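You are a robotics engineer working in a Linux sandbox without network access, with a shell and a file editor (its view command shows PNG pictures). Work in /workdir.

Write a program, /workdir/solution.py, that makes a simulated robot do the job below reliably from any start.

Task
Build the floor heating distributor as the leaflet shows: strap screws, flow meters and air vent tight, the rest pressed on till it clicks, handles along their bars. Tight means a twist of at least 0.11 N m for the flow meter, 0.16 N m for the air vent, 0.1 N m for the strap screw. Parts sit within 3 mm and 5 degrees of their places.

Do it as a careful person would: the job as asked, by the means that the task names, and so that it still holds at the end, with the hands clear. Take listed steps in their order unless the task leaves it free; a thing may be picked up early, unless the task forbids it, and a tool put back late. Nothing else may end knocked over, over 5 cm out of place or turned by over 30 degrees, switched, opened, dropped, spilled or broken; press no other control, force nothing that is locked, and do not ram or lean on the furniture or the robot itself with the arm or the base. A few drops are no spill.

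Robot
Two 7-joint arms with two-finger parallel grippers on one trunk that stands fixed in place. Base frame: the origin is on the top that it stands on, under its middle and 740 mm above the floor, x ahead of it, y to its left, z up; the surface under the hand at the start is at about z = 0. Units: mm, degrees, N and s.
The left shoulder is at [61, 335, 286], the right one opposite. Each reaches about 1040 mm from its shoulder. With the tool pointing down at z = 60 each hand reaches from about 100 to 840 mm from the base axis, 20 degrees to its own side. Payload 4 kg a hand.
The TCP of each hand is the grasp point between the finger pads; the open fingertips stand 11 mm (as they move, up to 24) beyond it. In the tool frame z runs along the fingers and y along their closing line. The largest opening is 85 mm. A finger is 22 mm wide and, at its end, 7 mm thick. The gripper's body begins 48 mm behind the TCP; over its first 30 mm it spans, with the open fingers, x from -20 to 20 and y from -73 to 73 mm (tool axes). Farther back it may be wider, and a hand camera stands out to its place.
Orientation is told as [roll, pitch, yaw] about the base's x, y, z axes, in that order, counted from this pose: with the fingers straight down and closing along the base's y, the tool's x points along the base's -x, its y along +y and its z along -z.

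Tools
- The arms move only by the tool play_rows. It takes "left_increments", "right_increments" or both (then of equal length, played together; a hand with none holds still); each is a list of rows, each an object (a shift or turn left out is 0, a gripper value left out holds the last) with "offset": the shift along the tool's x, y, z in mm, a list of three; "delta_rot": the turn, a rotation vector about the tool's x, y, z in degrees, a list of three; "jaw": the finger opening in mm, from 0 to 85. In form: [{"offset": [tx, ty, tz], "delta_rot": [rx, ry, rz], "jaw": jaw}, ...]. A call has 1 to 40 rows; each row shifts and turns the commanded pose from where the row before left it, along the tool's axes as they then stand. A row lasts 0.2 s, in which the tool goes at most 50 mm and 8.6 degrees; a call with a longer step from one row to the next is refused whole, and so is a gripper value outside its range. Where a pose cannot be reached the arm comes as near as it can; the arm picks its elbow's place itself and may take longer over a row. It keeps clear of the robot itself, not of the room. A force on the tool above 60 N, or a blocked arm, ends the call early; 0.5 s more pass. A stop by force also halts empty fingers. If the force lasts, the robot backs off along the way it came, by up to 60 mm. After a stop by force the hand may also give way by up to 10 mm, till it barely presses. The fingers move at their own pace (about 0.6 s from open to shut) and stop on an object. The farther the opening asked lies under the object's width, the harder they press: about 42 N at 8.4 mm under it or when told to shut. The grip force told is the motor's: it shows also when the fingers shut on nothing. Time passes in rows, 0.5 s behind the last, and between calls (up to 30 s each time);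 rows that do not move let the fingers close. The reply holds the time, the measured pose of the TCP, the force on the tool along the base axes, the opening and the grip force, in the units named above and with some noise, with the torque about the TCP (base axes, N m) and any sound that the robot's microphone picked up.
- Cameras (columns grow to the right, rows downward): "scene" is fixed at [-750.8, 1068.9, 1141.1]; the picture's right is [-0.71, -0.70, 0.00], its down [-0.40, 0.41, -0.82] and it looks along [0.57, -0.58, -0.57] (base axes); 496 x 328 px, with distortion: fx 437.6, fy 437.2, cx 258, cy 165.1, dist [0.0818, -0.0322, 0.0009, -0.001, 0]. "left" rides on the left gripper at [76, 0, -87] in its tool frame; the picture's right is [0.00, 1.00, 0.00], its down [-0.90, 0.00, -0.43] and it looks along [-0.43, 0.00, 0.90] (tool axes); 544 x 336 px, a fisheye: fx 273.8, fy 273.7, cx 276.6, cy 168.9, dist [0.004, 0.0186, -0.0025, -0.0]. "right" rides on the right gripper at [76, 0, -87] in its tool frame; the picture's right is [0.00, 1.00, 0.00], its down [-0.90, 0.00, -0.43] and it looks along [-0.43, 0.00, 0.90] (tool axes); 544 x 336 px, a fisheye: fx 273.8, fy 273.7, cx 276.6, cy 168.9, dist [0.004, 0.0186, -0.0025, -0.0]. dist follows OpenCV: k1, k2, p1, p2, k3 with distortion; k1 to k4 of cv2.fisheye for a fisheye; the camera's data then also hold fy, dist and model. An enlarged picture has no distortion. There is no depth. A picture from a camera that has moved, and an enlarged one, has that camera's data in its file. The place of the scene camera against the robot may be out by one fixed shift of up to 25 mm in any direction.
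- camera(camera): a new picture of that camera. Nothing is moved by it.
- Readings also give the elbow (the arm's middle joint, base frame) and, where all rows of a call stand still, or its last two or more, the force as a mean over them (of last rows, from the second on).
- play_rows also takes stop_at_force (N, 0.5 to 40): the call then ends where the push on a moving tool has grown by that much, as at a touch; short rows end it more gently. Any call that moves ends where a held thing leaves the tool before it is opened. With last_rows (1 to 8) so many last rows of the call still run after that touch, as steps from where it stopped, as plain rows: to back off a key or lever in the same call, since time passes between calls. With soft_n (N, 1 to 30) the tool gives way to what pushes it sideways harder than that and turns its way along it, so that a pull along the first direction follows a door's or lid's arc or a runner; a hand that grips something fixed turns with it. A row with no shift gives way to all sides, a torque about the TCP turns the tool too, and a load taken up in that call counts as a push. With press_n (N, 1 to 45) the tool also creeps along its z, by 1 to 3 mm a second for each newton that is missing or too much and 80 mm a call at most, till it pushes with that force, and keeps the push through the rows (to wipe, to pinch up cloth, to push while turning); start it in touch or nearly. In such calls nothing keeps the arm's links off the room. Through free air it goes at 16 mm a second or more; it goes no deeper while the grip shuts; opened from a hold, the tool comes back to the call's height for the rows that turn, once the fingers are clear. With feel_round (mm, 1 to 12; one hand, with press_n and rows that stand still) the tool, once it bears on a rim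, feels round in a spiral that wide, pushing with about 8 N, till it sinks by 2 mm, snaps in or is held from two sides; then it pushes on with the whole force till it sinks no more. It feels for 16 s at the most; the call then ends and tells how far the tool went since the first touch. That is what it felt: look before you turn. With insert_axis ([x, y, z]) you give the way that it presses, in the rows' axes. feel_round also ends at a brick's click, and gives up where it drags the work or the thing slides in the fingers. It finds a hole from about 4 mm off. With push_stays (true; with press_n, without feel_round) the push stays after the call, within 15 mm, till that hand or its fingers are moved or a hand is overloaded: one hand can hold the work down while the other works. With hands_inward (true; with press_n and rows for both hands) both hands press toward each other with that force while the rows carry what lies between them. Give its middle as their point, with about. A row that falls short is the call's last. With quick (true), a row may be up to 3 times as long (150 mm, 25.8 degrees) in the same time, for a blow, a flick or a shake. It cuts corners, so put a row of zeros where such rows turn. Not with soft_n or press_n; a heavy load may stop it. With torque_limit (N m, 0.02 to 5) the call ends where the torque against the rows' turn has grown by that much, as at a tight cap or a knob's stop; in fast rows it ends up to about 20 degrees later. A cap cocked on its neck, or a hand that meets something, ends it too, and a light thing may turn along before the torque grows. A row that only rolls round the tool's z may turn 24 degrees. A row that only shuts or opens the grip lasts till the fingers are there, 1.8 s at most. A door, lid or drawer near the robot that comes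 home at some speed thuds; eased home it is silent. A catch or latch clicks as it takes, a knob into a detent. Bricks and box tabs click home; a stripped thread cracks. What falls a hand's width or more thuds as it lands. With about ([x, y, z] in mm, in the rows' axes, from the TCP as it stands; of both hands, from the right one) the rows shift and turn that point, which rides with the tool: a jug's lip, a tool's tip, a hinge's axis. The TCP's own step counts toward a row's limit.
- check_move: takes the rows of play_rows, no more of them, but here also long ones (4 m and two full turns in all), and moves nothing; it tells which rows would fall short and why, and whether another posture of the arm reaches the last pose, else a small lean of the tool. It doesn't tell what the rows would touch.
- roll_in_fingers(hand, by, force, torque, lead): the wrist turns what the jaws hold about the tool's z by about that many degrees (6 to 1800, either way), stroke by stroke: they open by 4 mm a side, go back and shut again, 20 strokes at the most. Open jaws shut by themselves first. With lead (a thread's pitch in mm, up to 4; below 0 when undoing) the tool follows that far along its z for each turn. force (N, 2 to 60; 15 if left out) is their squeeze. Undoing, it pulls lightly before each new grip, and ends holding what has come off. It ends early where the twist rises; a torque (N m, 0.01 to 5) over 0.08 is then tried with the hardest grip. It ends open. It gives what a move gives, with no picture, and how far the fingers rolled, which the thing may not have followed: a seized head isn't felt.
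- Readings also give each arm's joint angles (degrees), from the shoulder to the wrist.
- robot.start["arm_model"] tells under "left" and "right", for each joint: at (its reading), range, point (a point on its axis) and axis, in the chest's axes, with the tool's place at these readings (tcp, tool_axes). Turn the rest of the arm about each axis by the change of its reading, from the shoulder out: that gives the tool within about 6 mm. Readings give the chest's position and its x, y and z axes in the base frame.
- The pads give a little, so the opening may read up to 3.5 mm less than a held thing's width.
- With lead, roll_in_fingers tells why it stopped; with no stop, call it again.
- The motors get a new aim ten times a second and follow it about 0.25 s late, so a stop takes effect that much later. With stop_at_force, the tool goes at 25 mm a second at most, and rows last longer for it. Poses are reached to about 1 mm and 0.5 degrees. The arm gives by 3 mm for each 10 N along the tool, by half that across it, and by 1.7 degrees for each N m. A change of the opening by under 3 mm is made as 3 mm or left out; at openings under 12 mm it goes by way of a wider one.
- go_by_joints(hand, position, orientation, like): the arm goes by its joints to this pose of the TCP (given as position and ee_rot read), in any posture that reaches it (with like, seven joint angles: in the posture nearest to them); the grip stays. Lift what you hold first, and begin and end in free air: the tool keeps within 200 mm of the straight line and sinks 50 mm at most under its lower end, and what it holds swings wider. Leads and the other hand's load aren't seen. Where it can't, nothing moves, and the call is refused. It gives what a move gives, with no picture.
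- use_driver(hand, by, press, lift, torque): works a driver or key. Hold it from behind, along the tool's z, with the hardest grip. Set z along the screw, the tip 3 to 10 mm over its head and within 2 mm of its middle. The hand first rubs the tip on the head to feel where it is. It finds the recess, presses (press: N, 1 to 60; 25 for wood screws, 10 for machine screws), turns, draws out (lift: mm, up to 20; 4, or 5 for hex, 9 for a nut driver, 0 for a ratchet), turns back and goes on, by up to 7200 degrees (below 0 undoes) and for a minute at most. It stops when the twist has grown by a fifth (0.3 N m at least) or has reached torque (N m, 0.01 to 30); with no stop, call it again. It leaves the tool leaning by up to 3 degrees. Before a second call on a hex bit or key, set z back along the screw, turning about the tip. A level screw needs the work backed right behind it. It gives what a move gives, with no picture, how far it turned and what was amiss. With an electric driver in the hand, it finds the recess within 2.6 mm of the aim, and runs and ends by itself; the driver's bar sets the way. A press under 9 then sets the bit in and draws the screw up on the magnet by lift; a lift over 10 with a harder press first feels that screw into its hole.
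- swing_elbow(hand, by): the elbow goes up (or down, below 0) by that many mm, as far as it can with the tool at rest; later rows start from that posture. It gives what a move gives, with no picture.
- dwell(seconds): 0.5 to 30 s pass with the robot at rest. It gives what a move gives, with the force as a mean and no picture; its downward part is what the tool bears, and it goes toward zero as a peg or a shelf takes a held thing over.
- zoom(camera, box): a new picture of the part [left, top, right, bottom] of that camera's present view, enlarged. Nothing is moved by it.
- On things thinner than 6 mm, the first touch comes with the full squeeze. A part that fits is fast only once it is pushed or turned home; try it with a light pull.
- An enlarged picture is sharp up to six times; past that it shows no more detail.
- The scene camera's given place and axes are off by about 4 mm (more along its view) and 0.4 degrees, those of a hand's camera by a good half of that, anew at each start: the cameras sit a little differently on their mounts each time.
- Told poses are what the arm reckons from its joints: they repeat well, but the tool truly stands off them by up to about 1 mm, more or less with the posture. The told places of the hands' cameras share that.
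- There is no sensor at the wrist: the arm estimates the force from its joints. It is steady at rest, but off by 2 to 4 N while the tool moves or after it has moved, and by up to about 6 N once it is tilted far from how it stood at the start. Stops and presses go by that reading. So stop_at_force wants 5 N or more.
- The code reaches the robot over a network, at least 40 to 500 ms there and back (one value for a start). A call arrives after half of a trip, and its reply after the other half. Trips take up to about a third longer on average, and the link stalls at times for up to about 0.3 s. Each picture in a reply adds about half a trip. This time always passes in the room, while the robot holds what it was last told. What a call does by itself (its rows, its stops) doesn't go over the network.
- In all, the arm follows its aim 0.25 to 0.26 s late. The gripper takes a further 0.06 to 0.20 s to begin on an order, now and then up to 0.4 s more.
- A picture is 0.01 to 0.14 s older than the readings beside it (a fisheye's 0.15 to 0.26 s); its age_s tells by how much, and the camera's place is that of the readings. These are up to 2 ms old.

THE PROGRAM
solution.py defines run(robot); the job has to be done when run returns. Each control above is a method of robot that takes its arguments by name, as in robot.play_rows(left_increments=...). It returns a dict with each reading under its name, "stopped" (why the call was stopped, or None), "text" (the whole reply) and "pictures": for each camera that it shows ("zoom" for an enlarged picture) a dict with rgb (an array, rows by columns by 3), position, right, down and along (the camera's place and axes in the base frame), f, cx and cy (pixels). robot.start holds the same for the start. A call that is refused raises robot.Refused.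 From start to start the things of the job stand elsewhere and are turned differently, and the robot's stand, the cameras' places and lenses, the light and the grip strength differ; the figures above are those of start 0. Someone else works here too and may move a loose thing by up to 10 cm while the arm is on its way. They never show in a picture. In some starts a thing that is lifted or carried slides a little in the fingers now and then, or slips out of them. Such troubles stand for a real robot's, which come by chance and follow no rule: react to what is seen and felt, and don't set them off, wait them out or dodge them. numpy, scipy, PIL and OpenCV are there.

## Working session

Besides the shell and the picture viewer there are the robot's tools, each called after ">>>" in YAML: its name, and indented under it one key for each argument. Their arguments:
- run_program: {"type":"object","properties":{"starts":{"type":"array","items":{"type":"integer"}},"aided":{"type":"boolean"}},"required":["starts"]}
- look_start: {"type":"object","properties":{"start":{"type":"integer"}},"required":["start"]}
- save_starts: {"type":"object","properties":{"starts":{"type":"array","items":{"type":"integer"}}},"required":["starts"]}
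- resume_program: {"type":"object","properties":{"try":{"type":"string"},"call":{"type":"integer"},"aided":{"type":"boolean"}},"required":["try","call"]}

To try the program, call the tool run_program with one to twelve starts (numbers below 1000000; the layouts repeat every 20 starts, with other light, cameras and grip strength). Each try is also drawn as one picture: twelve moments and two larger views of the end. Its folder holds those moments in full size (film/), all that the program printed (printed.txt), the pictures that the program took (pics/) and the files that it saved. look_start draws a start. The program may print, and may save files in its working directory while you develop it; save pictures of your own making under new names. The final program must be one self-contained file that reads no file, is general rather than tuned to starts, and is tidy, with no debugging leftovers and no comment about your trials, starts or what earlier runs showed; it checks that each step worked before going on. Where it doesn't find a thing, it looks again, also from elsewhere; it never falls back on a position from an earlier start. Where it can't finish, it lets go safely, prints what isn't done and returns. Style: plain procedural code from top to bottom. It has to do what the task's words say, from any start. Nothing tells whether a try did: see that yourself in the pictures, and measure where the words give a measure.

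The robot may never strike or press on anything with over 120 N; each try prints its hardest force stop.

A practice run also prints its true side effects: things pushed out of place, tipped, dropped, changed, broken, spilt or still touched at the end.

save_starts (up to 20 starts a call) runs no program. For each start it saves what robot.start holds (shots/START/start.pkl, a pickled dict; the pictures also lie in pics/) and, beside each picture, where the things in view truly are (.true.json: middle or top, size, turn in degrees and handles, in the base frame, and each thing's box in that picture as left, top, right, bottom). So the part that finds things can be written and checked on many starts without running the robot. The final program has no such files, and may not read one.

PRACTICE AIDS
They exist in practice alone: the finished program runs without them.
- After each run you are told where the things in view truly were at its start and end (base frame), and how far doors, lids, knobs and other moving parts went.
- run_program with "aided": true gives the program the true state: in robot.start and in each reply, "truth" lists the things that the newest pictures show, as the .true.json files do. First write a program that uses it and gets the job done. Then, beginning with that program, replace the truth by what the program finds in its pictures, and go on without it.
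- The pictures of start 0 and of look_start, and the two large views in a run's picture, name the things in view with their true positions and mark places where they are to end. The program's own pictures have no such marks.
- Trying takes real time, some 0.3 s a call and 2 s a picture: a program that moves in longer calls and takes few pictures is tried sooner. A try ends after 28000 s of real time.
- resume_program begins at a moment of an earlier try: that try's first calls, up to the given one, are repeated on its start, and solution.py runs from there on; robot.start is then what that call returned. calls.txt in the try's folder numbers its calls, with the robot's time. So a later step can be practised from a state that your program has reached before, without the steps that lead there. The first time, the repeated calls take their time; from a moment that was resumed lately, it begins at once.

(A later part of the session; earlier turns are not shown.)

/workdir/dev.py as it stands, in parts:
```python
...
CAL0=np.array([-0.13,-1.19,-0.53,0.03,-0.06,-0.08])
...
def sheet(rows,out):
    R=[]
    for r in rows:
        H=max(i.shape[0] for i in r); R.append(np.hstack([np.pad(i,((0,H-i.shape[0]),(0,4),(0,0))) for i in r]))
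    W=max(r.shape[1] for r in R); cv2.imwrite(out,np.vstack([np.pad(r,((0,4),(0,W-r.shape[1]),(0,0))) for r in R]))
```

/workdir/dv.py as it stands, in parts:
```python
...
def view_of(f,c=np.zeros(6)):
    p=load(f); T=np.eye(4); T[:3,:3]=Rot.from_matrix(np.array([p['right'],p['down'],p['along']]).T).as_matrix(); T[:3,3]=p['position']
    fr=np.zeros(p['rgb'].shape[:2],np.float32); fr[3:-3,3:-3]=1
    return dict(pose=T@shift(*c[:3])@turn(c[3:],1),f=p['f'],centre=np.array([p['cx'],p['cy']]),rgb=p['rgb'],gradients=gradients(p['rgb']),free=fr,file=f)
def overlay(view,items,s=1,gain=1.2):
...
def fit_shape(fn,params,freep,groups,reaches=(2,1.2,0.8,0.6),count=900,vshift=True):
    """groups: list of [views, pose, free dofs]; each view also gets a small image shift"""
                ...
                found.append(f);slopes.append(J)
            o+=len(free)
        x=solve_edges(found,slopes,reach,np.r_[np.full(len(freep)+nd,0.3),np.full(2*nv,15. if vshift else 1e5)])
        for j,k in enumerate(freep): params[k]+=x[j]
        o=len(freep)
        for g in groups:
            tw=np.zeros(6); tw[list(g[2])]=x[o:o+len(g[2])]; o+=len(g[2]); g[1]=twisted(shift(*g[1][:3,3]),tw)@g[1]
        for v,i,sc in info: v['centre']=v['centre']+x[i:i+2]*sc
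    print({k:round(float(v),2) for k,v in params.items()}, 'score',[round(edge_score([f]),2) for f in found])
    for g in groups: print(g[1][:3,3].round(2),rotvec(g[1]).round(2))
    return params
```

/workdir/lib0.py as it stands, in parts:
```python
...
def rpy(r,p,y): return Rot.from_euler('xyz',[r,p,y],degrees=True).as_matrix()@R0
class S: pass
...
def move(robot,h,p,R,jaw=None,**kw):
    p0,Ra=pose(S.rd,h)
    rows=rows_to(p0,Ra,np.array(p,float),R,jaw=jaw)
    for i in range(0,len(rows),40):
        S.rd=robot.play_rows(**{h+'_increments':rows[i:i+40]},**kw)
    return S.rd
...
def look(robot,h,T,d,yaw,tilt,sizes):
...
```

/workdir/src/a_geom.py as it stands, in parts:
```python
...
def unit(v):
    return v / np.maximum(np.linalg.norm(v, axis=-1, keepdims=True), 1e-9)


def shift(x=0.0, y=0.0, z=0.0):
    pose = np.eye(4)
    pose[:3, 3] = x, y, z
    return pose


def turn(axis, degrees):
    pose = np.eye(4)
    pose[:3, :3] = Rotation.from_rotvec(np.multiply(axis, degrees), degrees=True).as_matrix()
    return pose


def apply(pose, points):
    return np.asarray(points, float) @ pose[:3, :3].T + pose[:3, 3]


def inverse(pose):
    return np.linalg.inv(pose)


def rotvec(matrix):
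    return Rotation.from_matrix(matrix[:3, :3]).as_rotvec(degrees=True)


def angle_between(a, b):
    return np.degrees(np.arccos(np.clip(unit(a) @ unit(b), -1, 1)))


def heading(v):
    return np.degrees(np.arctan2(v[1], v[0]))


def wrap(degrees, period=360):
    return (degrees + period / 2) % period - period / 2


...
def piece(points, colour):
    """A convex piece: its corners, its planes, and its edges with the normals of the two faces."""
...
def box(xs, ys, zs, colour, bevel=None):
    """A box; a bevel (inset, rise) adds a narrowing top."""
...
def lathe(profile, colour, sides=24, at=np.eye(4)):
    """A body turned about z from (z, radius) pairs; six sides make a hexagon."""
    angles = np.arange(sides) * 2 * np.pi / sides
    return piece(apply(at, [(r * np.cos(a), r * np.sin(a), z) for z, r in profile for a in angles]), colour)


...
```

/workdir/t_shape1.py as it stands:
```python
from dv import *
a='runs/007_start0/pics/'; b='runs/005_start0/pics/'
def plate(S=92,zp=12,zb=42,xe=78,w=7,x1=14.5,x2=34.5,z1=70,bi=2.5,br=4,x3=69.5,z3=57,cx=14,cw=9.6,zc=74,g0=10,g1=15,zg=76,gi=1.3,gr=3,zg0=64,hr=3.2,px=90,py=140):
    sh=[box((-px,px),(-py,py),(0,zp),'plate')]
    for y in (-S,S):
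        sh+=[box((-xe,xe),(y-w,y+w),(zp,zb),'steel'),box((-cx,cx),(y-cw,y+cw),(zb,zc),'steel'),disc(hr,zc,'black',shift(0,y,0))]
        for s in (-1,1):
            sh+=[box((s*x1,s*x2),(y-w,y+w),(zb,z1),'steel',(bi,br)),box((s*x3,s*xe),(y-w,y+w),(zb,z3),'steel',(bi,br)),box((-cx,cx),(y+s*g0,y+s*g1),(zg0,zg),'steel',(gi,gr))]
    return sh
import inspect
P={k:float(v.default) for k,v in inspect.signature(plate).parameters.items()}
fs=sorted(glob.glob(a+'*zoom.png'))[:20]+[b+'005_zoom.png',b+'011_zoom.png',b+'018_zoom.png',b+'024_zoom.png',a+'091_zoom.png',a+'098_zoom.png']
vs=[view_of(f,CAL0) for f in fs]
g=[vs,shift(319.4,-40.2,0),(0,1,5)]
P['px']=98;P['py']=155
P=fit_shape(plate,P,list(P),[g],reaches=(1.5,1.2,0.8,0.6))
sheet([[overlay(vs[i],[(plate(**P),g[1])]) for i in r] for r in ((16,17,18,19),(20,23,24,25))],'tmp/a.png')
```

View /workdir/tmp/a.png

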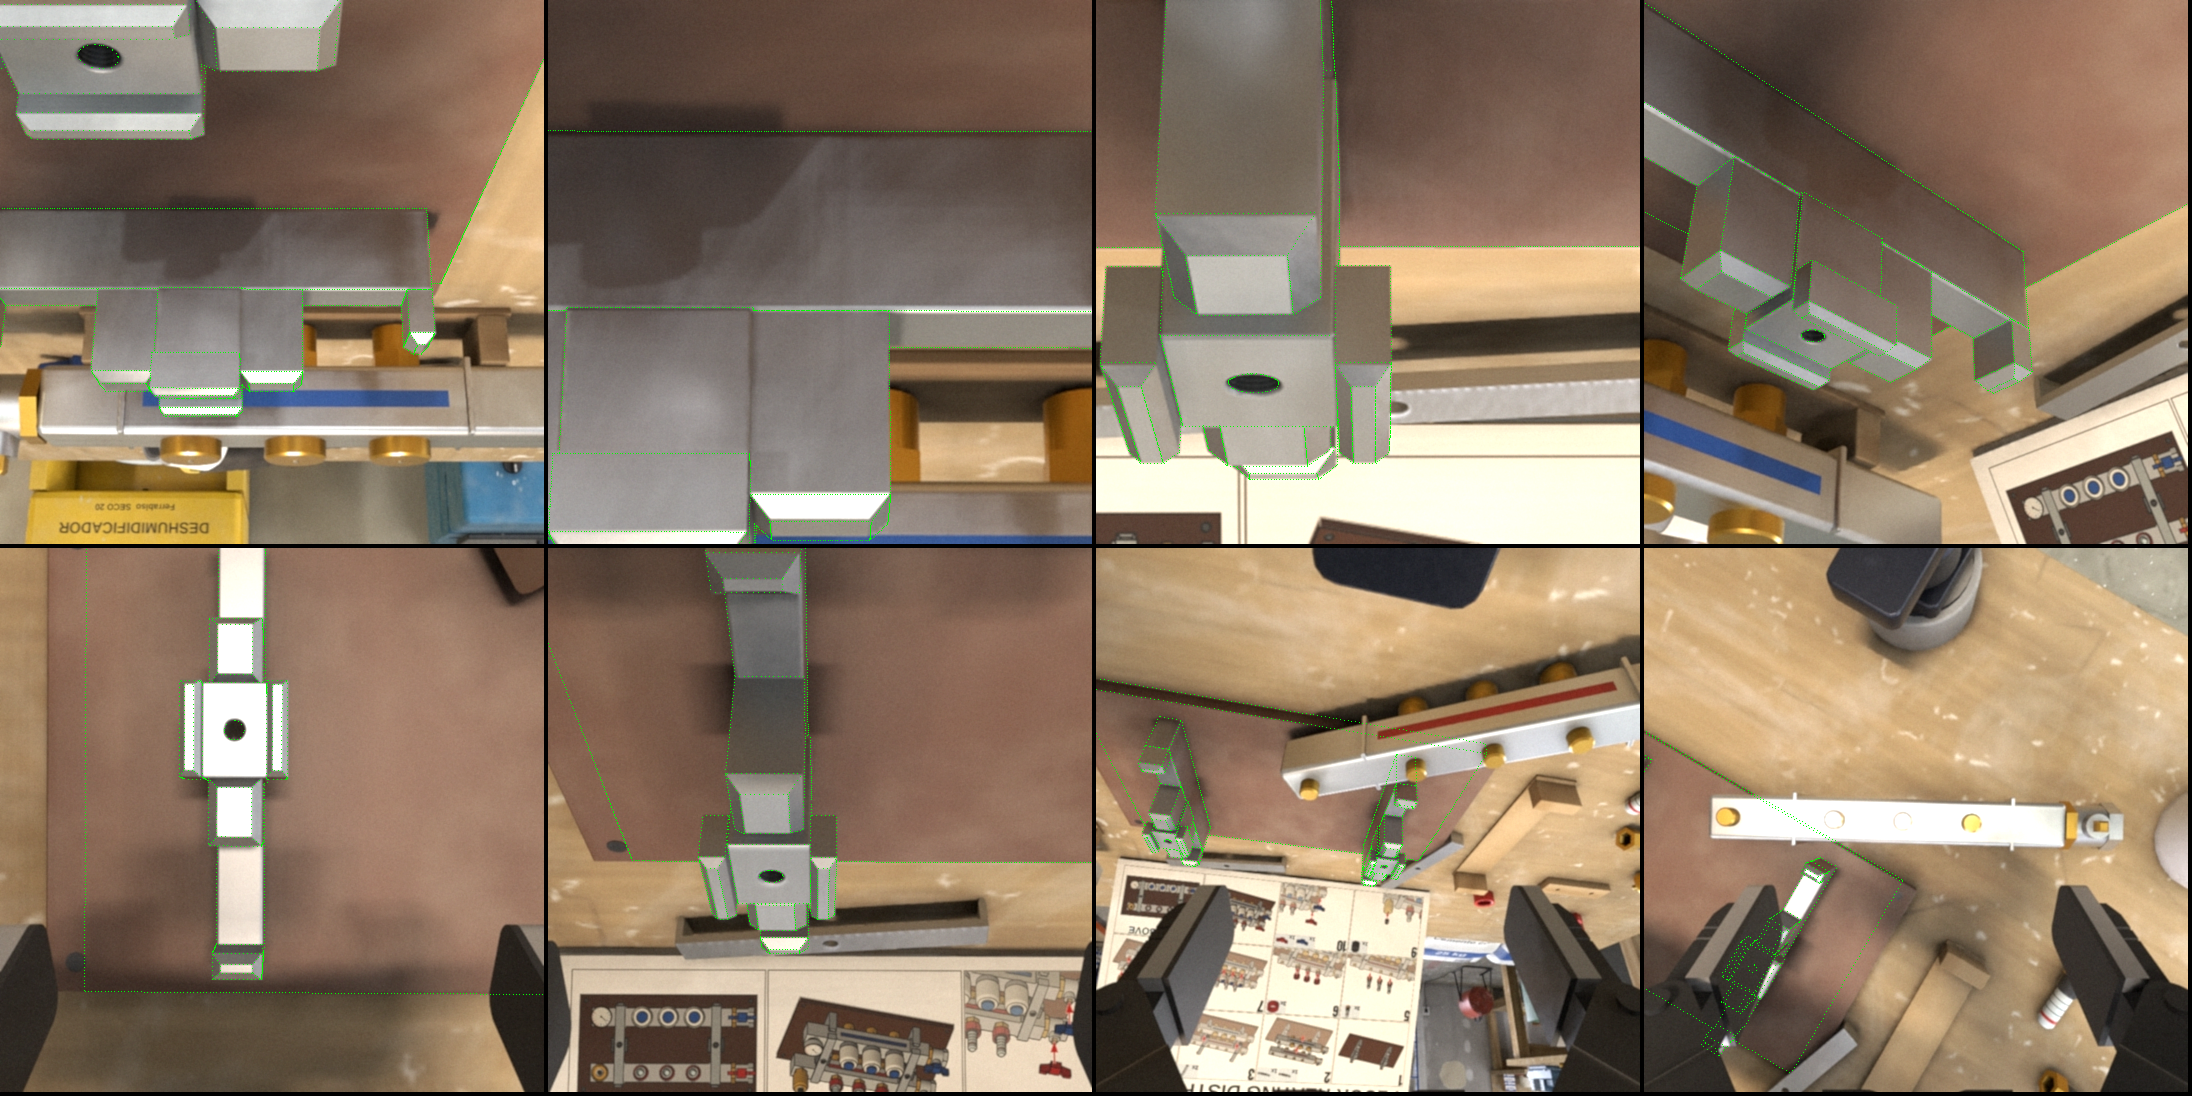

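```bash
cd /workdir; sed -i "s/P\['py'\]=155/P['py']=170/; s/P\['px'\]=98/P['px']=95/" t_shape1.py; sed -i 's/round(edge_score(\[f\]),2)/round(float(edge_score([f])),2)/' dv.py; python3 t_shape1.py; cat > t_shape2.py <<'EOF'
from dv import *
import inspect
a='runs/007_start0/pics/'; b='runs/005_start0/pics/'
AX=turn(Y,90)
def mk(kind):
  def bar(w=17,h=17,x0=-122,x1=146,rib=82,rt=1.2,rw=20.5,rb=-21,pitch=47,vr=14.7,vh=8,vb=1.2,nx=127,nr=6.8,nh=10,sx=-141,sr=9.5,sh=22,qw=4,qh=30,qb=2,hx0=-130,hr=19.7,cr=15.5,ex0=-163,ex1=-153,er=19.7,orr=10.5,oh=-39,lx=72,lh=4,c=1.0):
    sec=[(sy*a_,sz*b_) for sy in (-1,1) for sz in (-1,1) for a_,b_ in ((w,h-c),(w-c,h))]
    s=[piece([(x,y,z) for x in (x0,x1) for y,z in sec],'steel')]
    for k in (-1,1):
        s+=[box((k*rib-rt,k*rib+rt),(-rw,rw),(rb,h-1.5),'steel'),box((-lx,lx),(k*(w-0.2),k*(w+0.1)),(-lh,lh),'blue')]
    for k in (-1,0,1):
        s+=[lathe([(h,vr),(h+vh-vb,vr),(h+vh,vr-vb)] if kind=='r' else [(h,nr),(h+nh-vb,nr),(h+nh,nr-vb)],'brass',at=shift(k*pitch,0,0)),lathe([(oh,orr),(-h,orr)],'brass',at=shift(k*pitch,0,0))]
    s+=[lathe([(h,nr),(h+nh-vb,nr),(h+nh,nr-vb)],'brass',at=shift(nx,0,0)),lathe([(0,sr),(sh,sr)],'steel',at=shift(sx,0,0)),box((sx-qw,sx+qw),(-qw,qw),(sh,qh),'brass',(1.2,qb))]
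    H=AX@turn(Z,30)
    s+=[lathe([(hx0,hr),(x0,hr)],'brass',6,H),lathe([(ex1,cr),(hx0,cr)],'steel',at=AX),lathe([(ex0,er),(ex1,er)],'steel',6,H)]
    return s
  return bar
bar=mk('r')
P={k:float(v.default) for k,v in inspect.signature(bar).parameters.items()}
vs=[view_of(f,CAL0) for f in [b+'030_zoom.png',b+'036_zoom.png',b+'042_zoom.png',b+'048_zoom.png',a+'071_zoom.png',a+'077_zoom.png',a+'083_zoom.png']]
g=[vs,shift(353.5,-275,45),(0,1,2,5)]
P=fit_shape(bar,P,[k for k in P if k!='c'],[g],reaches=(2.5,1.5,1.2,0.8,0.6))
ims=[overlay(v,[(bar(**P),g[1])]) for v in vs]
bar=mk('f')
vs=[view_of(f,CAL0) for f in [a+'090_zoom.png',a+'091_zoom.png',a+'097_zoom.png',a+'098_zoom.png']]
g=[vs,shift(175,99,39)@turn(Z,-61)@shift(8,0,0),(0,1,2,5)]
P=fit_shape(bar,P,['nr','nh','pitch','nx'],[g],reaches=(3,2.5,1.5,1.2,0.8,0.6))
ims+=[overlay(v,[(bar(**P),g[1])]) for v in vs[:1]]
sheet([ims[:4],ims[4:]],'tmp/a.png')
EOF
python3 t_shape2.py
```

```text
{'S': 91.79, 'zp': 11.17, 'zb': 41.23, 'xe': 77.9, 'w': 7.95, 'x1': 13.9, 'x2': 34.3, 'z1': 69.77, 'bi': 2.81, 'br': 3.34, 'x3': 69.6, 'z3': 56.49, 'cx': 13.96, 'cw': 9.34, 'zc': 74.24, 'g0': 9.59, 'g1': 15.62, 'zg': 77.48, 'gi': 1.68, 'gr': 2.09, 'zg0': 66.01, 'hr': 2.87, 'px': 94.76, 'py': 169.68} score [0.62, 0.59, 0.55, 0.62, 0.63, 0.53, 0.62, 0.53, 0.64, 0.62, 0.6, 0.62, 0.64, 0.69, 0.62, 0.63, 0.59, 0.67, 0.66, 0.61, 0.71, 0.68, 0.64, 0.67, 0.46, 0.32]
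[319.59 -40.23   0.  ] [0.   0.   0.07]
{'w': 16.97, 'h': 15.94, 'x0': -121.03, 'x1': 144.41, 'rib': 81.31, 'rt': 1.49, 'rw': 20.02, 'rb': -19.41, 'pitch': 49.92, 'vr': 14.63, 'vh': 8.67, 'vb': -0.04, 'nx': 127.79, 'nr': 6.71, 'nh': 9.61, 'sx': -141.76, 'sr': 9.06, 'sh': 25.02, 'qw': 3.81, 'qh': 31.23, 'qb': 1.81, 'hx0': -129.63, 'hr': 18.91, 'cr': 16.07, 'ex0': -163.86, 'ex1': -153.9, 'er': 19.05, 'orr': 10.44, 'oh': -39.41, 'lx': 71.77, 'lh': 3.9, 'c': 1.0} score [0.57, 0.6, 0.65, 0.6, 0.59, 0.6, 0.55]
[ 354.23 -275.18   44.88] [0.   0.   0.09]
{'w': 16.97, 'h': 15.94, 'x0': -121.03, 'x1': 144.41, 'rib': 81.31, 'rt': 1.49, 'rw': 20.02, 'rb': -19.41, 'pitch': 50.13, 'vr': 14.63, 'vh': 8.67, 'vb': -0.04, 'nx': 128.52, 'nr': 5.81, 'nh': 10.74, 'sx': -141.76, 'sr': 9.06, 'sh': 25.02, 'qw': 3.81, 'qh': 31.23, 'qb': 1.81, 'hx0': -129.63, 'hr': 18.91, 'cr': 16.07, 'ex0': -163.86, 'ex1': -153.9, 'er': 19.05, 'orr': 10.44, 'oh': -39.41, 'lx': 71.77, 'lh': 3.9, 'c': 1.0} score [0.59, 0.72, 0.43, 0.57]
[178.73  90.89  37.66] [  0.     0.   -61.21]
```

View /workdir/tmp/a.png

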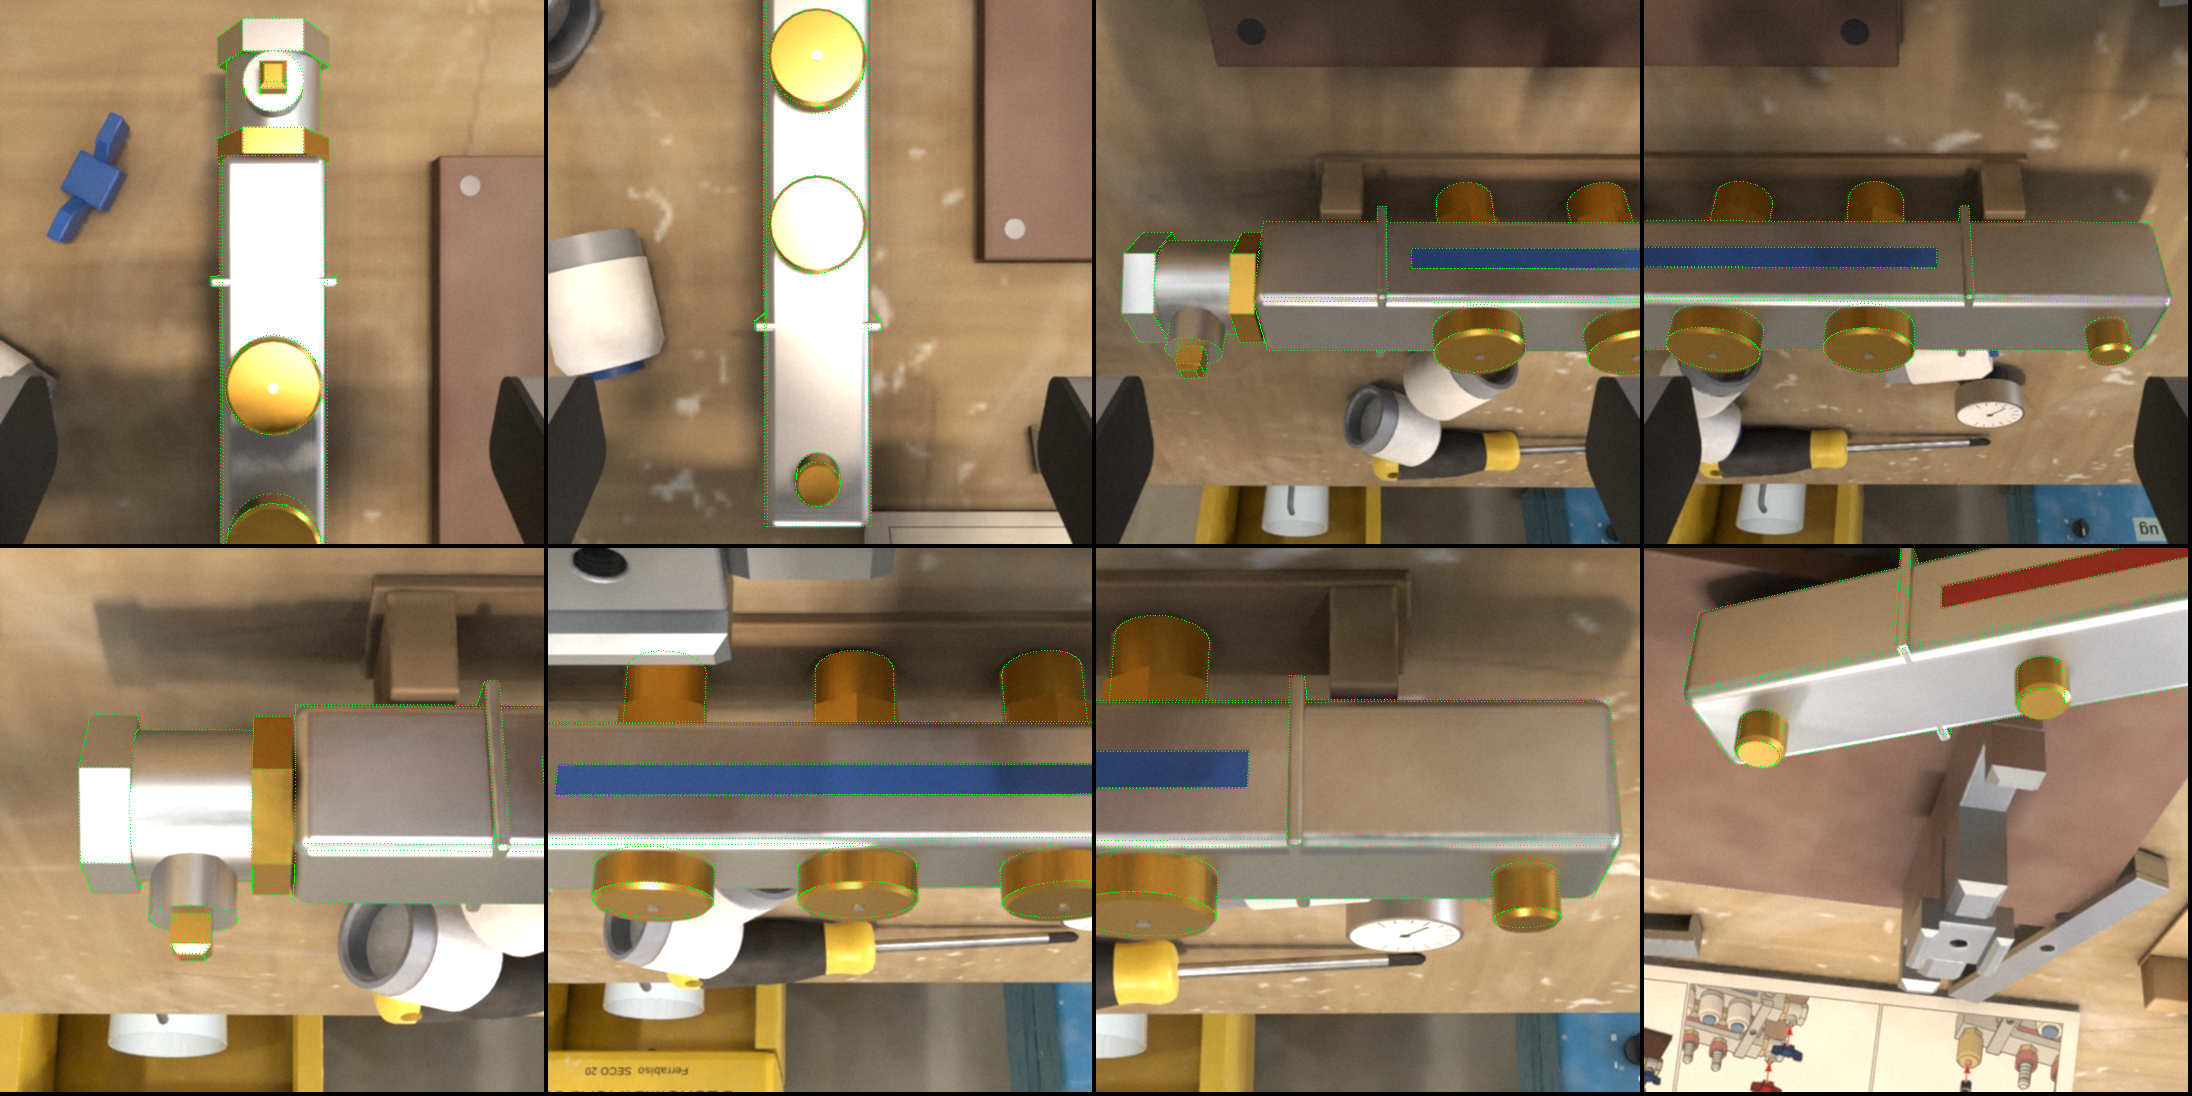

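```bash
cd /workdir
cat lib0.py > solution.py; cat >> solution.py <<'EOF'
def run(robot):
    S.rd=robot.start
    for T,s,ys in (([433,-357,20],80,(0,-90,100)),([481,-438,15],70,(0,-90)),([235,-347,11],70,(-90,-120,-30)),([482,-115,8],170,(0,-30))):
        for y in ys: look(robot,'right',T,220,y,50,[s])
    move(robot,'right',[350,-200,300],rpy(0,0,0))
    for T,s,ys in (([315,339,10],80,(0,90,170)),([385,410,15],80,(60,150)),([444,500,8],50,(0,90)),([150,408,7],40,(180,150)),([210,392,4],35,(180,110)),([470,345,8],110,(0,90))):
        for y in ys: look(robot,'left',T,200,y,45,[s])
EOF
```

```text
(no output)
```

>>> run_program:
  starts: [0]

```text
start 0: the program ran to its end; ended at 135 s after 116 calls; force stops 0; side effects: none; picture: runs/008_start0/film.png
truly, at the start (base frame, mm): flow bar middle [175.0, 99.0, 36.0], turned -61.0 degrees; return bar middle [346.0, -275.0, 42.0], turned 0.0 degrees; bracket strap middle [428.0, 118.0, 8.0], turned -110.0 degrees; bracket strap middle [482.0, -115.0, 8.0], turned 8.0 degrees; flow meter middle [241.0, 284.0, 10.0], turned -1.0 degrees; flow meter middle [315.0, 339.0, 10.0], turned 84.0 degrees; flow meter middle [283.0, 422.0, 10.0], turned -78.0 degrees; lock ring middle [444.0, 500.0, 8.0], turned -90.0 degrees; lock ring middle [306.0, 520.0, 8.0], turned -89.0 degrees; lock ring middle [512.0, 243.0, 8.0], turned -26.0 degrees; valve actuator middle [433.0, -357.0, 20.0], turned 13.0 degrees; valve actuator middle [314.0, -391.0, 20.0], turned -123.0 degrees; valve actuator middle [285.0, -467.0, 20.0], turned -40.0 degrees; red valve handle middle [553.0, 415.0, 11.0], turned 56.0 degrees; blue valve handle middle [235.0, -347.0, 11.0], turned 152.0 degrees; strap screw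 middle [210.0, 392.0, 4.0], turned 113.0 degrees
truly, at the end (base frame, mm): flow bar middle [175.0, 99.0, 36.0], turned -61.0 degrees; return bar middle [346.0, -275.0, 42.0], turned 0.0 degrees; bracket strap middle [428.0, 118.0, 8.0], turned -110.0 degrees; bracket strap middle [482.0, -115.0, 8.0], turned 8.0 degrees; flow meter middle [241.0, 284.0, 10.0], turned -1.0 degrees; flow meter middle [315.0, 339.0, 10.0], turned 84.0 degrees; flow meter middle [283.0, 422.0, 10.0], turned -78.0 degrees; lock ring middle [444.0, 500.0, 8.0], turned -90.0 degrees; lock ring middle [306.0, 520.0, 8.0], turned -89.0 degrees; lock ring middle [512.0, 243.0, 8.0], turned -26.0 degrees; valve actuator middle [433.0, -357.0, 20.0], turned 13.0 degrees; valve actuator middle [314.0, -391.0, 20.0], turned -123.0 degrees; valve actuator middle [285.0, -467.0, 20.0], turned -40.0 degrees; red valve handle middle [553.0, 415.0, 11.0], turned 56.0 degrees; blue valve handle middle [235.0, -347.0, 11.0], turned 152.0 degrees; strap screw middle [210.0, 392.0, 4.0], turned 113.0 degrees
right [433, -357, 20] [ 370. -357.  114.] [371.1, -356.8, 173.0] None
right [433, -357, 20] [ 433. -294.  114.] [432.9, -293.3, 114.1] None
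right [433, -357, 20] [ 444. -419.  114.] [443.3, -419.7, 112.8] None
right [481, -438, 15] [ 418. -438.  109.] [418.0, -439.4, 108.3] None
right [481, -438, 15] [ 481. -375.  109.] [467.9, -387.0, 198.5] None
right [235, -347, 11] [ 235. -284.  105.] [278.6, -302.4, 200.4] None
right [235, -347, 11] [ 267. -292.  105.] [278.6, -302.3, 200.4] None
right [235, -347, 11] [ 180. -315.  105.] [265.3, -304.1, 199.6] None
right [482, -115, 8] [ 419. -115.  102.] [419.5, -115.4, 102.0] None
right [482, -115, 8] [427. -83. 102.] [424.6, -87.8, 189.3] None
left [315, 339, 10] [274. 339.  95.] [279.1, 343.2, 203.1] None
left [315, 339, 10] [315. 298.  95.] [294.4, 324.2, 202.0] None
left [315, 339, 10] [355. 332.  95.] [294.4, 324.2, 202.0] None
left [385, 410, 15] [365. 375. 100.] [294.4, 324.2, 202.0] None
left [385, 410, 15] [420. 390. 100.] [294.4, 324.2, 202.0] None
left [444, 500, 8] [403. 500.  93.] [403.4, 499.6, 93.3] None
left [444, 500, 8] [444. 459.  93.] [439.7, 462.4, 187.5] None
left [150, 408, 7] [191. 408.  92.] [432.2, 462.4, 199.2] None
left [150, 408, 7] [185. 388.  92.] [420.4, 460.4, 198.0] None
left [210, 392, 4] [251. 392.  89.] [416.8, 460.8, 199.8] None
left [210, 392, 4] [224. 354.  89.] [223.9, 352.9, 161.0] None
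left [470, 345, 8] [429. 345.  93.] [428.3, 346.8, 92.3] None
left [470, 345, 8] [470. 304.  93.] [457.3, 317.0, 198.8] None
```

```bash
cd /workdir; sed -i "s/^        S.rd=robot.play_rows(\*\*{h+'_increments':rows\[i:i+40\]},\*\*kw)/&\n        if np.linalg.norm(pose(S.rd,h)[0]-p)>5 and i+40>=len(rows): print('   SHORT',np.round(p),S.rd[h+'_position'],S.rd[h+'_ee_rot'],S.rd[h+'_joint angles'],S.rd['text'].split('chest axes')[1].split(']]')[1].strip())/" lib0.py; tail -n 8 solution.py > tmp/tail.py; cat lib0.py > solution.py; sed -n '/^def run/,$p' runs/008_start0/solution.py | sed 's/\[s\])/[])/' >> solution.py; tail -8 solution.py
```

```text
    return out
def run(robot):
    S.rd=robot.start
    for T,s,ys in (([433,-357,20],80,(0,-90,100)),([481,-438,15],70,(0,-90)),([235,-347,11],70,(-90,-120,-30)),([482,-115,8],170,(0,-30))):
        for y in ys: look(robot,'right',T,220,y,50,[])
    move(robot,'right',[350,-200,300],rpy(0,0,0))
    for T,s,ys in (([315,339,10],80,(0,90,170)),([385,410,15],80,(60,150)),([444,500,8],50,(0,90)),([150,408,7],40,(180,150)),([210,392,4],35,(180,110)),([470,345,8],110,(0,90))):
        for y in ys: look(robot,'left',T,200,y,45,[])
```

>>> run_program:
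  starts: [0]

```text
start 0: the program ran to its end; ended at 129 s after 93 calls; force stops 0; side effects: none; picture: runs/009_start0/film.png
truly, at the start (base frame, mm): flow bar middle [175.0, 99.0, 36.0], turned -61.0 degrees; return bar middle [346.0, -275.0, 42.0], turned 0.0 degrees; bracket strap middle [428.0, 118.0, 8.0], turned -110.0 degrees; bracket strap middle [482.0, -115.0, 8.0], turned 8.0 degrees; flow meter middle [241.0, 284.0, 10.0], turned -1.0 degrees; flow meter middle [315.0, 339.0, 10.0], turned 84.0 degrees; flow meter middle [283.0, 422.0, 10.0], turned -78.0 degrees; lock ring middle [444.0, 500.0, 8.0], turned -90.0 degrees; lock ring middle [306.0, 520.0, 8.0], turned -89.0 degrees; lock ring middle [512.0, 243.0, 8.0], turned -26.0 degrees; valve actuator middle [433.0, -357.0, 20.0], turned 13.0 degrees; valve actuator middle [314.0, -391.0, 20.0], turned -123.0 degrees; valve actuator middle [285.0, -467.0, 20.0], turned -40.0 degrees; red valve handle middle [553.0, 415.0, 11.0], turned 56.0 degrees; blue valve handle middle [235.0, -347.0, 11.0], turned 152.0 degrees; strap screw middle [210.0, 392.0, 4.0], turned 113.0 degrees
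truly, at the end (base frame, mm): flow bar middle [175.0, 99.0, 36.0], turned -61.0 degrees; return bar middle [346.0, -275.0, 42.0], turned 0.0 degrees; bracket strap middle [428.0, 118.0, 8.0], turned -110.0 degrees; bracket strap middle [482.0, -115.0, 8.0], turned 8.0 degrees; flow meter middle [241.0, 284.0, 10.0], turned -1.0 degrees; flow meter middle [315.0, 339.0, 10.0], turned 84.0 degrees; flow meter middle [283.0, 422.0, 10.0], turned -78.0 degrees; lock ring middle [444.0, 500.0, 8.0], turned -90.0 degrees; lock ring middle [306.0, 520.0, 8.0], turned -89.0 degrees; lock ring middle [512.0, 243.0, 8.0], turned -26.0 degrees; valve actuator middle [433.0, -357.0, 20.0], turned 13.0 degrees; valve actuator middle [314.0, -391.0, 20.0], turned -123.0 degrees; valve actuator middle [285.0, -467.0, 20.0], turned -40.0 degrees; red valve handle middle [553.0, 415.0, 11.0], turned 56.0 degrees; blue valve handle middle [235.0, -347.0, 11.0], turned 152.0 degrees; strap screw middle [210.0, 392.0, 4.0], turned 113.0 degrees
5.5] 
   SHORT [355. 332.  95.] [294.2, 323.5, 202.0] [0.1, -18.8, 38.9] [-78.4, -39.5, -56.1, 138.7, -35.7, 51.0, -175.5] 
left [315, 339, 10] [355. 332.  95.] [294.2, 323.5, 202.0] None
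   SHORT [365. 375. 200.] [294.2, 323.5, 202.1] [0.1, -18.8, 38.9] [-78.4, -39.5, -56.1, 138.7, -35.7, 51.0, -175.5] 
   SHORT [365. 375. 100.] [294.2, 323.5, 202.0] [0.1, -18.8, 38.9] [-78.4, -39.5, -56.1, 138.7, -35.7, 51.0, -175.5] 
left [385, 410, 15] [365. 375. 100.] [294.2, 323.5, 202.0] None
   SHORT [420. 390. 200.] [294.2, 323.5, 202.0] [0.1, -18.8, 38.9] [-78.4, -39.5, -56.1, 138.7, -35.7, 51.0, -175.5] 
   SHORT [420. 390. 100.] [294.2, 323.5, 202.1] [0.1, -18.8, 38.9] [-78.4, -39.5, -56.1, 138.7, -35.7, 51.0, -175.5] 
left [385, 410, 15] [420. 390. 100.] [294.2, 323.5, 202.1] None
left [444, 500, 8] [403. 500.  93.] [403.3, 500.6, 93.0] None
   SHORT [444. 459.  93.] [440.0, 462.1, 188.0] [-0.1, -19.4, 85.1] [-154.0, -93.5, -40.8, 111.1, -74.2, 117.4, -175.1] 
left [444, 500, 8] [444. 459.  93.] [440.0, 462.1, 188.0] None
   SHORT [191. 408. 200.] [437.4, 462.4, 200.0] [-0.1, -19.4, 86.1] [-154.1, -92.0, -40.1, 110.2, -72.6, 117.5, -175.4] 
   SHORT [191. 408.  92.] [433.2, 462.3, 199.1] [-0.1, -19.4, 86.6] [-154.0, -92.1, -40.1, 110.9, -72.1, 117.4, -175.2] 
left [150, 408, 7] [191. 408.  92.] [433.2, 462.3, 199.1] None
   SHORT [185. 388. 200.] [426.7, 461.4, 200.1] [-0.1, -19.4, 87.8] [-153.9, -91.9, -39.8, 111.6, -70.9, 117.3, -175.3] 
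   SHORT [185. 388.  92.] [421.2, 460.5, 198.1] [-0.3, -19.2, 89.0] [-153.8, -92.0, -39.7, 112.4, -70.2, 117.3, -175.6] 
left [150, 408, 7] [185. 388.  92.] [421.2, 460.5, 198.1] None
   SHORT [251. 392. 200.] [418.5, 460.6, 200.3] [-0.3, -19.2, 89.1] [-153.8, -91.6, -39.6, 112.7, -69.7, 117.1, -175.1] 
   SHORT [251. 392.  89.] [417.3, 460.6, 199.3] [-0.3, -19.2, 89.6] [-153.8, -91.8, -39.6, 112.8, -69.6, 117.2, -175.4] 
left [210, 392, 4] [251. 392.  89.] [417.3, 460.6, 199.3] None
   SHORT [224. 354.  89.] [223.9, 353.6, 155.9] [0.1, -19.4, 110.0] [-136.4, -95.0, -24.7, 140.0, -35.1, 111.1, -175.2] 
left [210, 392, 4] [224. 354.  89.] [223.9, 353.6, 155.9] None
left [470, 345, 8] [429. 345.  93.] [428.8, 345.3, 92.3] None
   SHORT [470. 304. 200.] [456.7, 317.1, 199.7] [-0.1, -19.4, 65.3] [-132.8, -92.1, -40.0, 110.7, -72.2, 117.5, -175.4] 
   SHORT [470. 304.  93.] [456.2, 317.8, 198.7] [-0.1, -19.4, 65.2] [-132.7, -92.1, -40.1, 111.0, -72.2, 117.4, -175.2] 
left [470, 345, 8] [470. 304.  93.] [456.2, 317.8, 198.7] None
```

```bash
cd /workdir; head -24 runs/009_start0/printed.txt | cut -c1-520
```

```text
   SHORT [ 370. -357.  114.] [371.1, -356.8, 173.0] [-0.3, -24.2, 0.1] [65.1, -5.6, 71.1, 145.0, 11.6, 12.9, 176.5] 
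right [433, -357, 20] [ 370. -357.  114.] [371.1, -356.8, 173.0] None
right [433, -357, 20] [ 433. -294.  114.] [433.1, -294.5, 113.8] None
right [433, -357, 20] [ 444. -419.  114.] [443.8, -418.9, 113.5] None
right [481, -438, 15] [ 418. -438.  109.] [417.1, -438.6, 108.1] None
   SHORT [ 481. -375.  200.] [467.8, -387.7, 200.3] [0.0, -24.6, -72.2] [40.8, 95.9, 144.2, 112.7, -72.6, 117.1, -175.3] 
   SHORT [ 481. -375.  109.] [467.7, -388.0, 199.2] [-0.1, -24.7, -72.1] [40.9, 96.0, 144.1, 112.9, -72.6, 117.0, -175.3] 
right [481, -438, 15] [ 481. -375.  109.] [467.7, -388.0, 199.2] None
   SHORT [ 235. -284.  200.] [278.2, -301.4, 201.1] [0.0, -24.4, -86.5] [61.4, 95.6, 159.0, 130.3, -37.2, 116.2, -175.2] 
   SHORT [ 235. -284.  105.] [278.3, -301.7, 201.1] [-0.3, -24.4, -86.5] [61.2, 95.6, 158.8, 130.2, -37.2, 116.3, -175.2] 
right [235, -347, 11] [ 235. -284.  105.] [278.3, -301.7, 201.1] None
   SHORT [ 267. -292.  200.] [278.3, -301.7, 201.1] [-0.3, -24.4, -86.5] [61.2, 95.6, 158.8, 130.2, -37.2, 116.3, -175.2] 
   SHORT [ 267. -292.  105.] [278.3, -301.7, 201.1] [-0.3, -24.4, -86.5] [61.2, 95.6, 158.8, 130.2, -37.2, 116.3, -175.2] 
right [235, -347, 11] [ 267. -292.  105.] [278.3, -301.7, 201.1] None
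   SHORT [ 180. -315.  200.] [265.1, -303.7, 200.2] [0.2, -24.6, -79.4] [66.6, 92.8, 159.0, 134.1, -36.1, 110.6, -170.4] 
   SHORT [ 180. -315.  105.] [265.1, -303.8, 200.2] [0.1, -24.6, -79.4] [66.5, 92.9, 159.0, 134.1, -36.1, 110.7, -170.4] 
right [235, -347, 11] [ 180. -315.  105.] [265.1, -303.8, 200.2] None
right [482, -115, 8] [ 419. -115.  102.] [418.6, -115.9, 101.4] None
   SHORT [427. -83. 102.] [424.7, -88.4, 189.3] [-0.1, -24.3, -26.9] [81.0, 97.1, 142.5, 110.7, -77.9, 117.0, -175.4] 
right [482, -115, 8] [427. -83. 102.] [424.7, -88.4, 189.3] None
   SHORT [274. 339. 200.] [278.4, 343.8, 204.3] [0.0, -18.5, 0.2] [-10.9, -18.1, -2.6, 144.8, -5.9, 35.1, -167.6] 
   SHORT [274. 339.  95.] [279.1, 343.8, 202.9] [0.2, -18.8, 0.1] [-20.8, -18.3, -9.5, 145.0, -11.1, 35.0, -160.8] 
left [315, 339, 10] [274. 339.  95.] [279.1, 343.8, 202.9] None
   SHORT [315. 298. 200.] [294.3, 323.4, 201.9] [0.1, -18.8, 39.0] [-78.5, -39.6, -56.1, 138.7, -35.7, 51.1, -175.6] 
```

```bash
cd /workdir
cat > src/c_arm.py <<'EOF'


# ---------------------------------------------------------------- the arms' kinematics

def arm_pose(hand, joints):
    """The tool's pose at these joint angles, and each joint's point and axis."""
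    model = STATE['model'][hand]
    pose, points, axes = shift(*STATE['chest']), [], []
    for point, axis, angle in zip(model['point'], model['axis'], np.radians(joints - model['at'])):
        points.append(pose[:3, :3] @ point + pose[:3, 3])
        axes.append(pose[:3, :3] @ axis)
        step = np.eye(4)
        step[:3, :3] = cv2.Rodrigues(axis * angle)[0]
        step[:3, 3] = point - step[:3, :3] @ point
        pose = pose @ step
    return pose @ model['tool'], np.array(points), np.array(axes)


def follow(hand, joints, goal, steps=3, weights=np.ones(7)):
    """The joint angles that reach the goal with the least change, or None."""
    for _ in range(steps):
        pose, points, axes = arm_pose(hand, joints)
        error = np.r_[(goal[:3, 3] - pose[:3, 3]) / 300, cv2.Rodrigues(goal[:3, :3] @ pose[:3, :3].T)[0].ravel()]
        if np.linalg.norm(error) < 0.002:
            return joints
        jacobian = np.r_[np.cross(axes, pose[:3, 3] - points).T / 300, axes.T] * weights
        change = weights * (jacobian.T @ np.linalg.solve(jacobian @ jacobian.T + 1e-3 * np.eye(6), error))
        joints = joints + np.degrees(change) * min(1, 0.6 / np.abs(change).max())
    return joints if np.linalg.norm(error) < 0.02 else None


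def joint_room(hand, joints):
    """Degrees left to the nearest joint limit; the elbow needs least."""
    low, high = STATE['model'][hand]['range'].T
    return (np.minimum(joints - low, high - joints) * [1, 1, 1, 3, 1.5, 1.5, 0.7]).min()


def postures(hand, goal):
    """Elbow-up postures that reach the goal clear of the joint limits, the plainest first."""
    shoulder = STATE['chest'] + STATE['model'][hand]['point'][1]
    reach = apply(goal, [0, 0, -WRIST]) - shoulder
    span = np.linalg.norm(reach)
    if not 255 < span < 722:
        return
    elbow = 180 - np.degrees(np.arccos((UPPER_ARM ** 2 + FOREARM ** 2 - span ** 2) / (2 * UPPER_ARM * FOREARM)))
    lean = angle_between(reach, Z) - np.degrees(np.arcsin(FOREARM * np.sin(np.radians(elbow)) / span))
    for swivel, (roll, bend) in itertools.product((0, 35, -35), ((0, 50), (0, -50), (90, 50), (-90, 50))):
        joints = np.array([-SIDE[hand] * heading(reach), lean, swivel, elbow, roll, bend, 0.0])
        pose, _, axes = arm_pose(hand, joints)
        joints[6] = rotvec(goal @ inverse(pose)) @ axes[6]
        joints = follow(hand, joints, goal, 25, np.array([1, 1, 0, 1, 1, 1, 1.0]))
        if joints is not None:
            joints = wrap(joints)
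            if joint_room(hand, joints) > 10 and abs(joints[4]) < 125 and abs(joints[1]) < 95:
                yield joints


def between(start, goal, extra_turn=0, step=40.0, turn_step=8.0):
    """Poses along the straight way; the tool spins about its own z, by extra_turn more if asked."""
    tip = np.cross(start[:3, 2], goal[:3, 2])
    tip = unit(tip) * angle_between(start[:3, 2], goal[:3, 2])
    spin = rotvec(inverse(turn(tip, 1) @ start) @ goal)[2] + extra_turn
    way = goal[:3, 3] - start[:3, 3]
    count = int(max(np.linalg.norm(way) / step, np.hypot(np.linalg.norm(tip), spin) / turn_step)) + 1
    poses = []
    for share in np.arange(1, count + 1) / count:
        poses.append(turn(tip, share) @ start @ turn(Z, spin * share))
        poses[-1][:3, 3] = start[:3, 3] + way * share
    return poses


def rehearse(hand, joints, poses, room=6):
    """The joint angles along these poses, or None where a joint would come near its limit."""
    least, track = min(room, joint_room(hand, joints) - 1), []
    for pose in poses:
        joints = follow(hand, joints, pose, 6)
        if joints is None or joint_room(hand, joints) < least:
            return None
        track.append(joints)
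    return track
EOF
cat > src/a0_head.py <<'EOF'
EOF
cat > t_run.py <<'EOF'
HANDS=('left','right'); SIDE={'left':1,'right':-1}; UPPER_ARM,FOREARM,WRIST=421.,314.5,309.5
STATE={}
DOWN=np.diag([-1.,1,-1,1])
def told(hand):
    r=STATE['reading']; T=np.eye(4); T[:3,:3]=Rotation.from_euler('xyz',r[hand+'_ee_rot'],degrees=True).as_matrix(); T=T@DOWN; T[:3,3]=r[hand+'_position']; return T
def joints_of(h): return np.array(STATE['reading'][h+'_joint angles'],float)
def setup(robot):
    STATE['robot']=robot; STATE['reading']=r=robot.start; STATE['chest']=np.array(r['chest position']); STATE['model']={}
    for h in HANDS:
        m={k:np.array(v,float) for k,v in r['arm_model'][h].items()}; m['axis']=unit(m['axis']); m['tool']=shift(*m['tcp']); m['tool'][:3,:3]=Rotation.from_matrix(m['tool_axes'].T).as_matrix(); STATE['model'][h]=m
    STATE['aim']={h:told(h) for h in HANDS}
def play(h,poses,jaw=None,**kw):
    rows=[];last=STATE['aim'][h]
    for p in poses:
        d=inverse(last)@p; rows.append({'offset':d[:3,3].tolist(),'delta_rot':rotvec(d).tolist(),**({} if jaw is None else {'jaw':jaw})}); last=p
    for i in range(0,len(rows),40): STATE['reading']=STATE['robot'].play_rows(**{h+'_increments':rows[i:i+40]},**kw)
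    STATE['aim'][h]=last
    if STATE['reading']['stopped']: STATE['aim'][h]=told(h)
    return STATE['reading']
def by_joints(h,goal,q):
    e=Rotation.from_matrix((goal@DOWN)[:3,:3]).as_euler('xyz',degrees=True)
    STATE['reading']=STATE['robot'].go_by_joints(hand=h,position=goal[:3,3].tolist(),orientation=e.tolist(),like=[float(x) for x in q])
    STATE['aim'][h]=goal
def T(x,y,z,yaw=0,pitch=0): return shift(x,y,z)@turn(Z,yaw)@turn(Y,pitch)@DOWN
def go(h,goal,jaw=None,v=True):
    q0=joints_of(h); t0=STATE['reading']['time']
    best=None
    for ex in (0,360,-360):
        ps=between(STATE['aim'][h],goal,ex); tr=rehearse(h,q0,ps)
        if tr is not None: best=(ps,tr); break
    if best:
        play(h,best[0],jaw); pred=best[1][-1]
    else:
        pred=next(postures(h,goal),None)
        if pred is None: print('no posture',goal[:3,3]); return False
        by_joints(h,goal,pred)
    if v: print(h,'rows' if best else 'joints',round(STATE['reading']['time']-t0,1),'err',(told(h)[:3,3]-goal[:3,3]).round(1),rotvec(inverse(goal)@told(h)).round(1),'q',joints_of(h),'pred',pred.round(0))
    return True
EOF
cat src/a_geom.py src/b_fit.py src/c_arm.py t_run.py > solution.py; cat >> solution.py <<'EOF'
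def run(robot):
    setup(robot)
    rng=np.random.default_rng(1)
    for h in HANDS:
        g=T(400,400*SIDE[h],350,180); q=next(postures(h,g)); by_joints(h,g,q); print(q.round(1),STATE['reading']['text'].count('\n'),STATE['reading']['time'],joints_of(h),told(h)[:3,3])
    print(STATE['reading']['text'])
    for i in range(24):
        g=T(rng.uniform(200,480),rng.uniform(-550,100),rng.uniform(250,320),rng.uniform(0,360),rng.uniform(-25,25))
        if next(postures('right',g),None) is not None: go('right',g)
EOF
```

```text
(no output)
```

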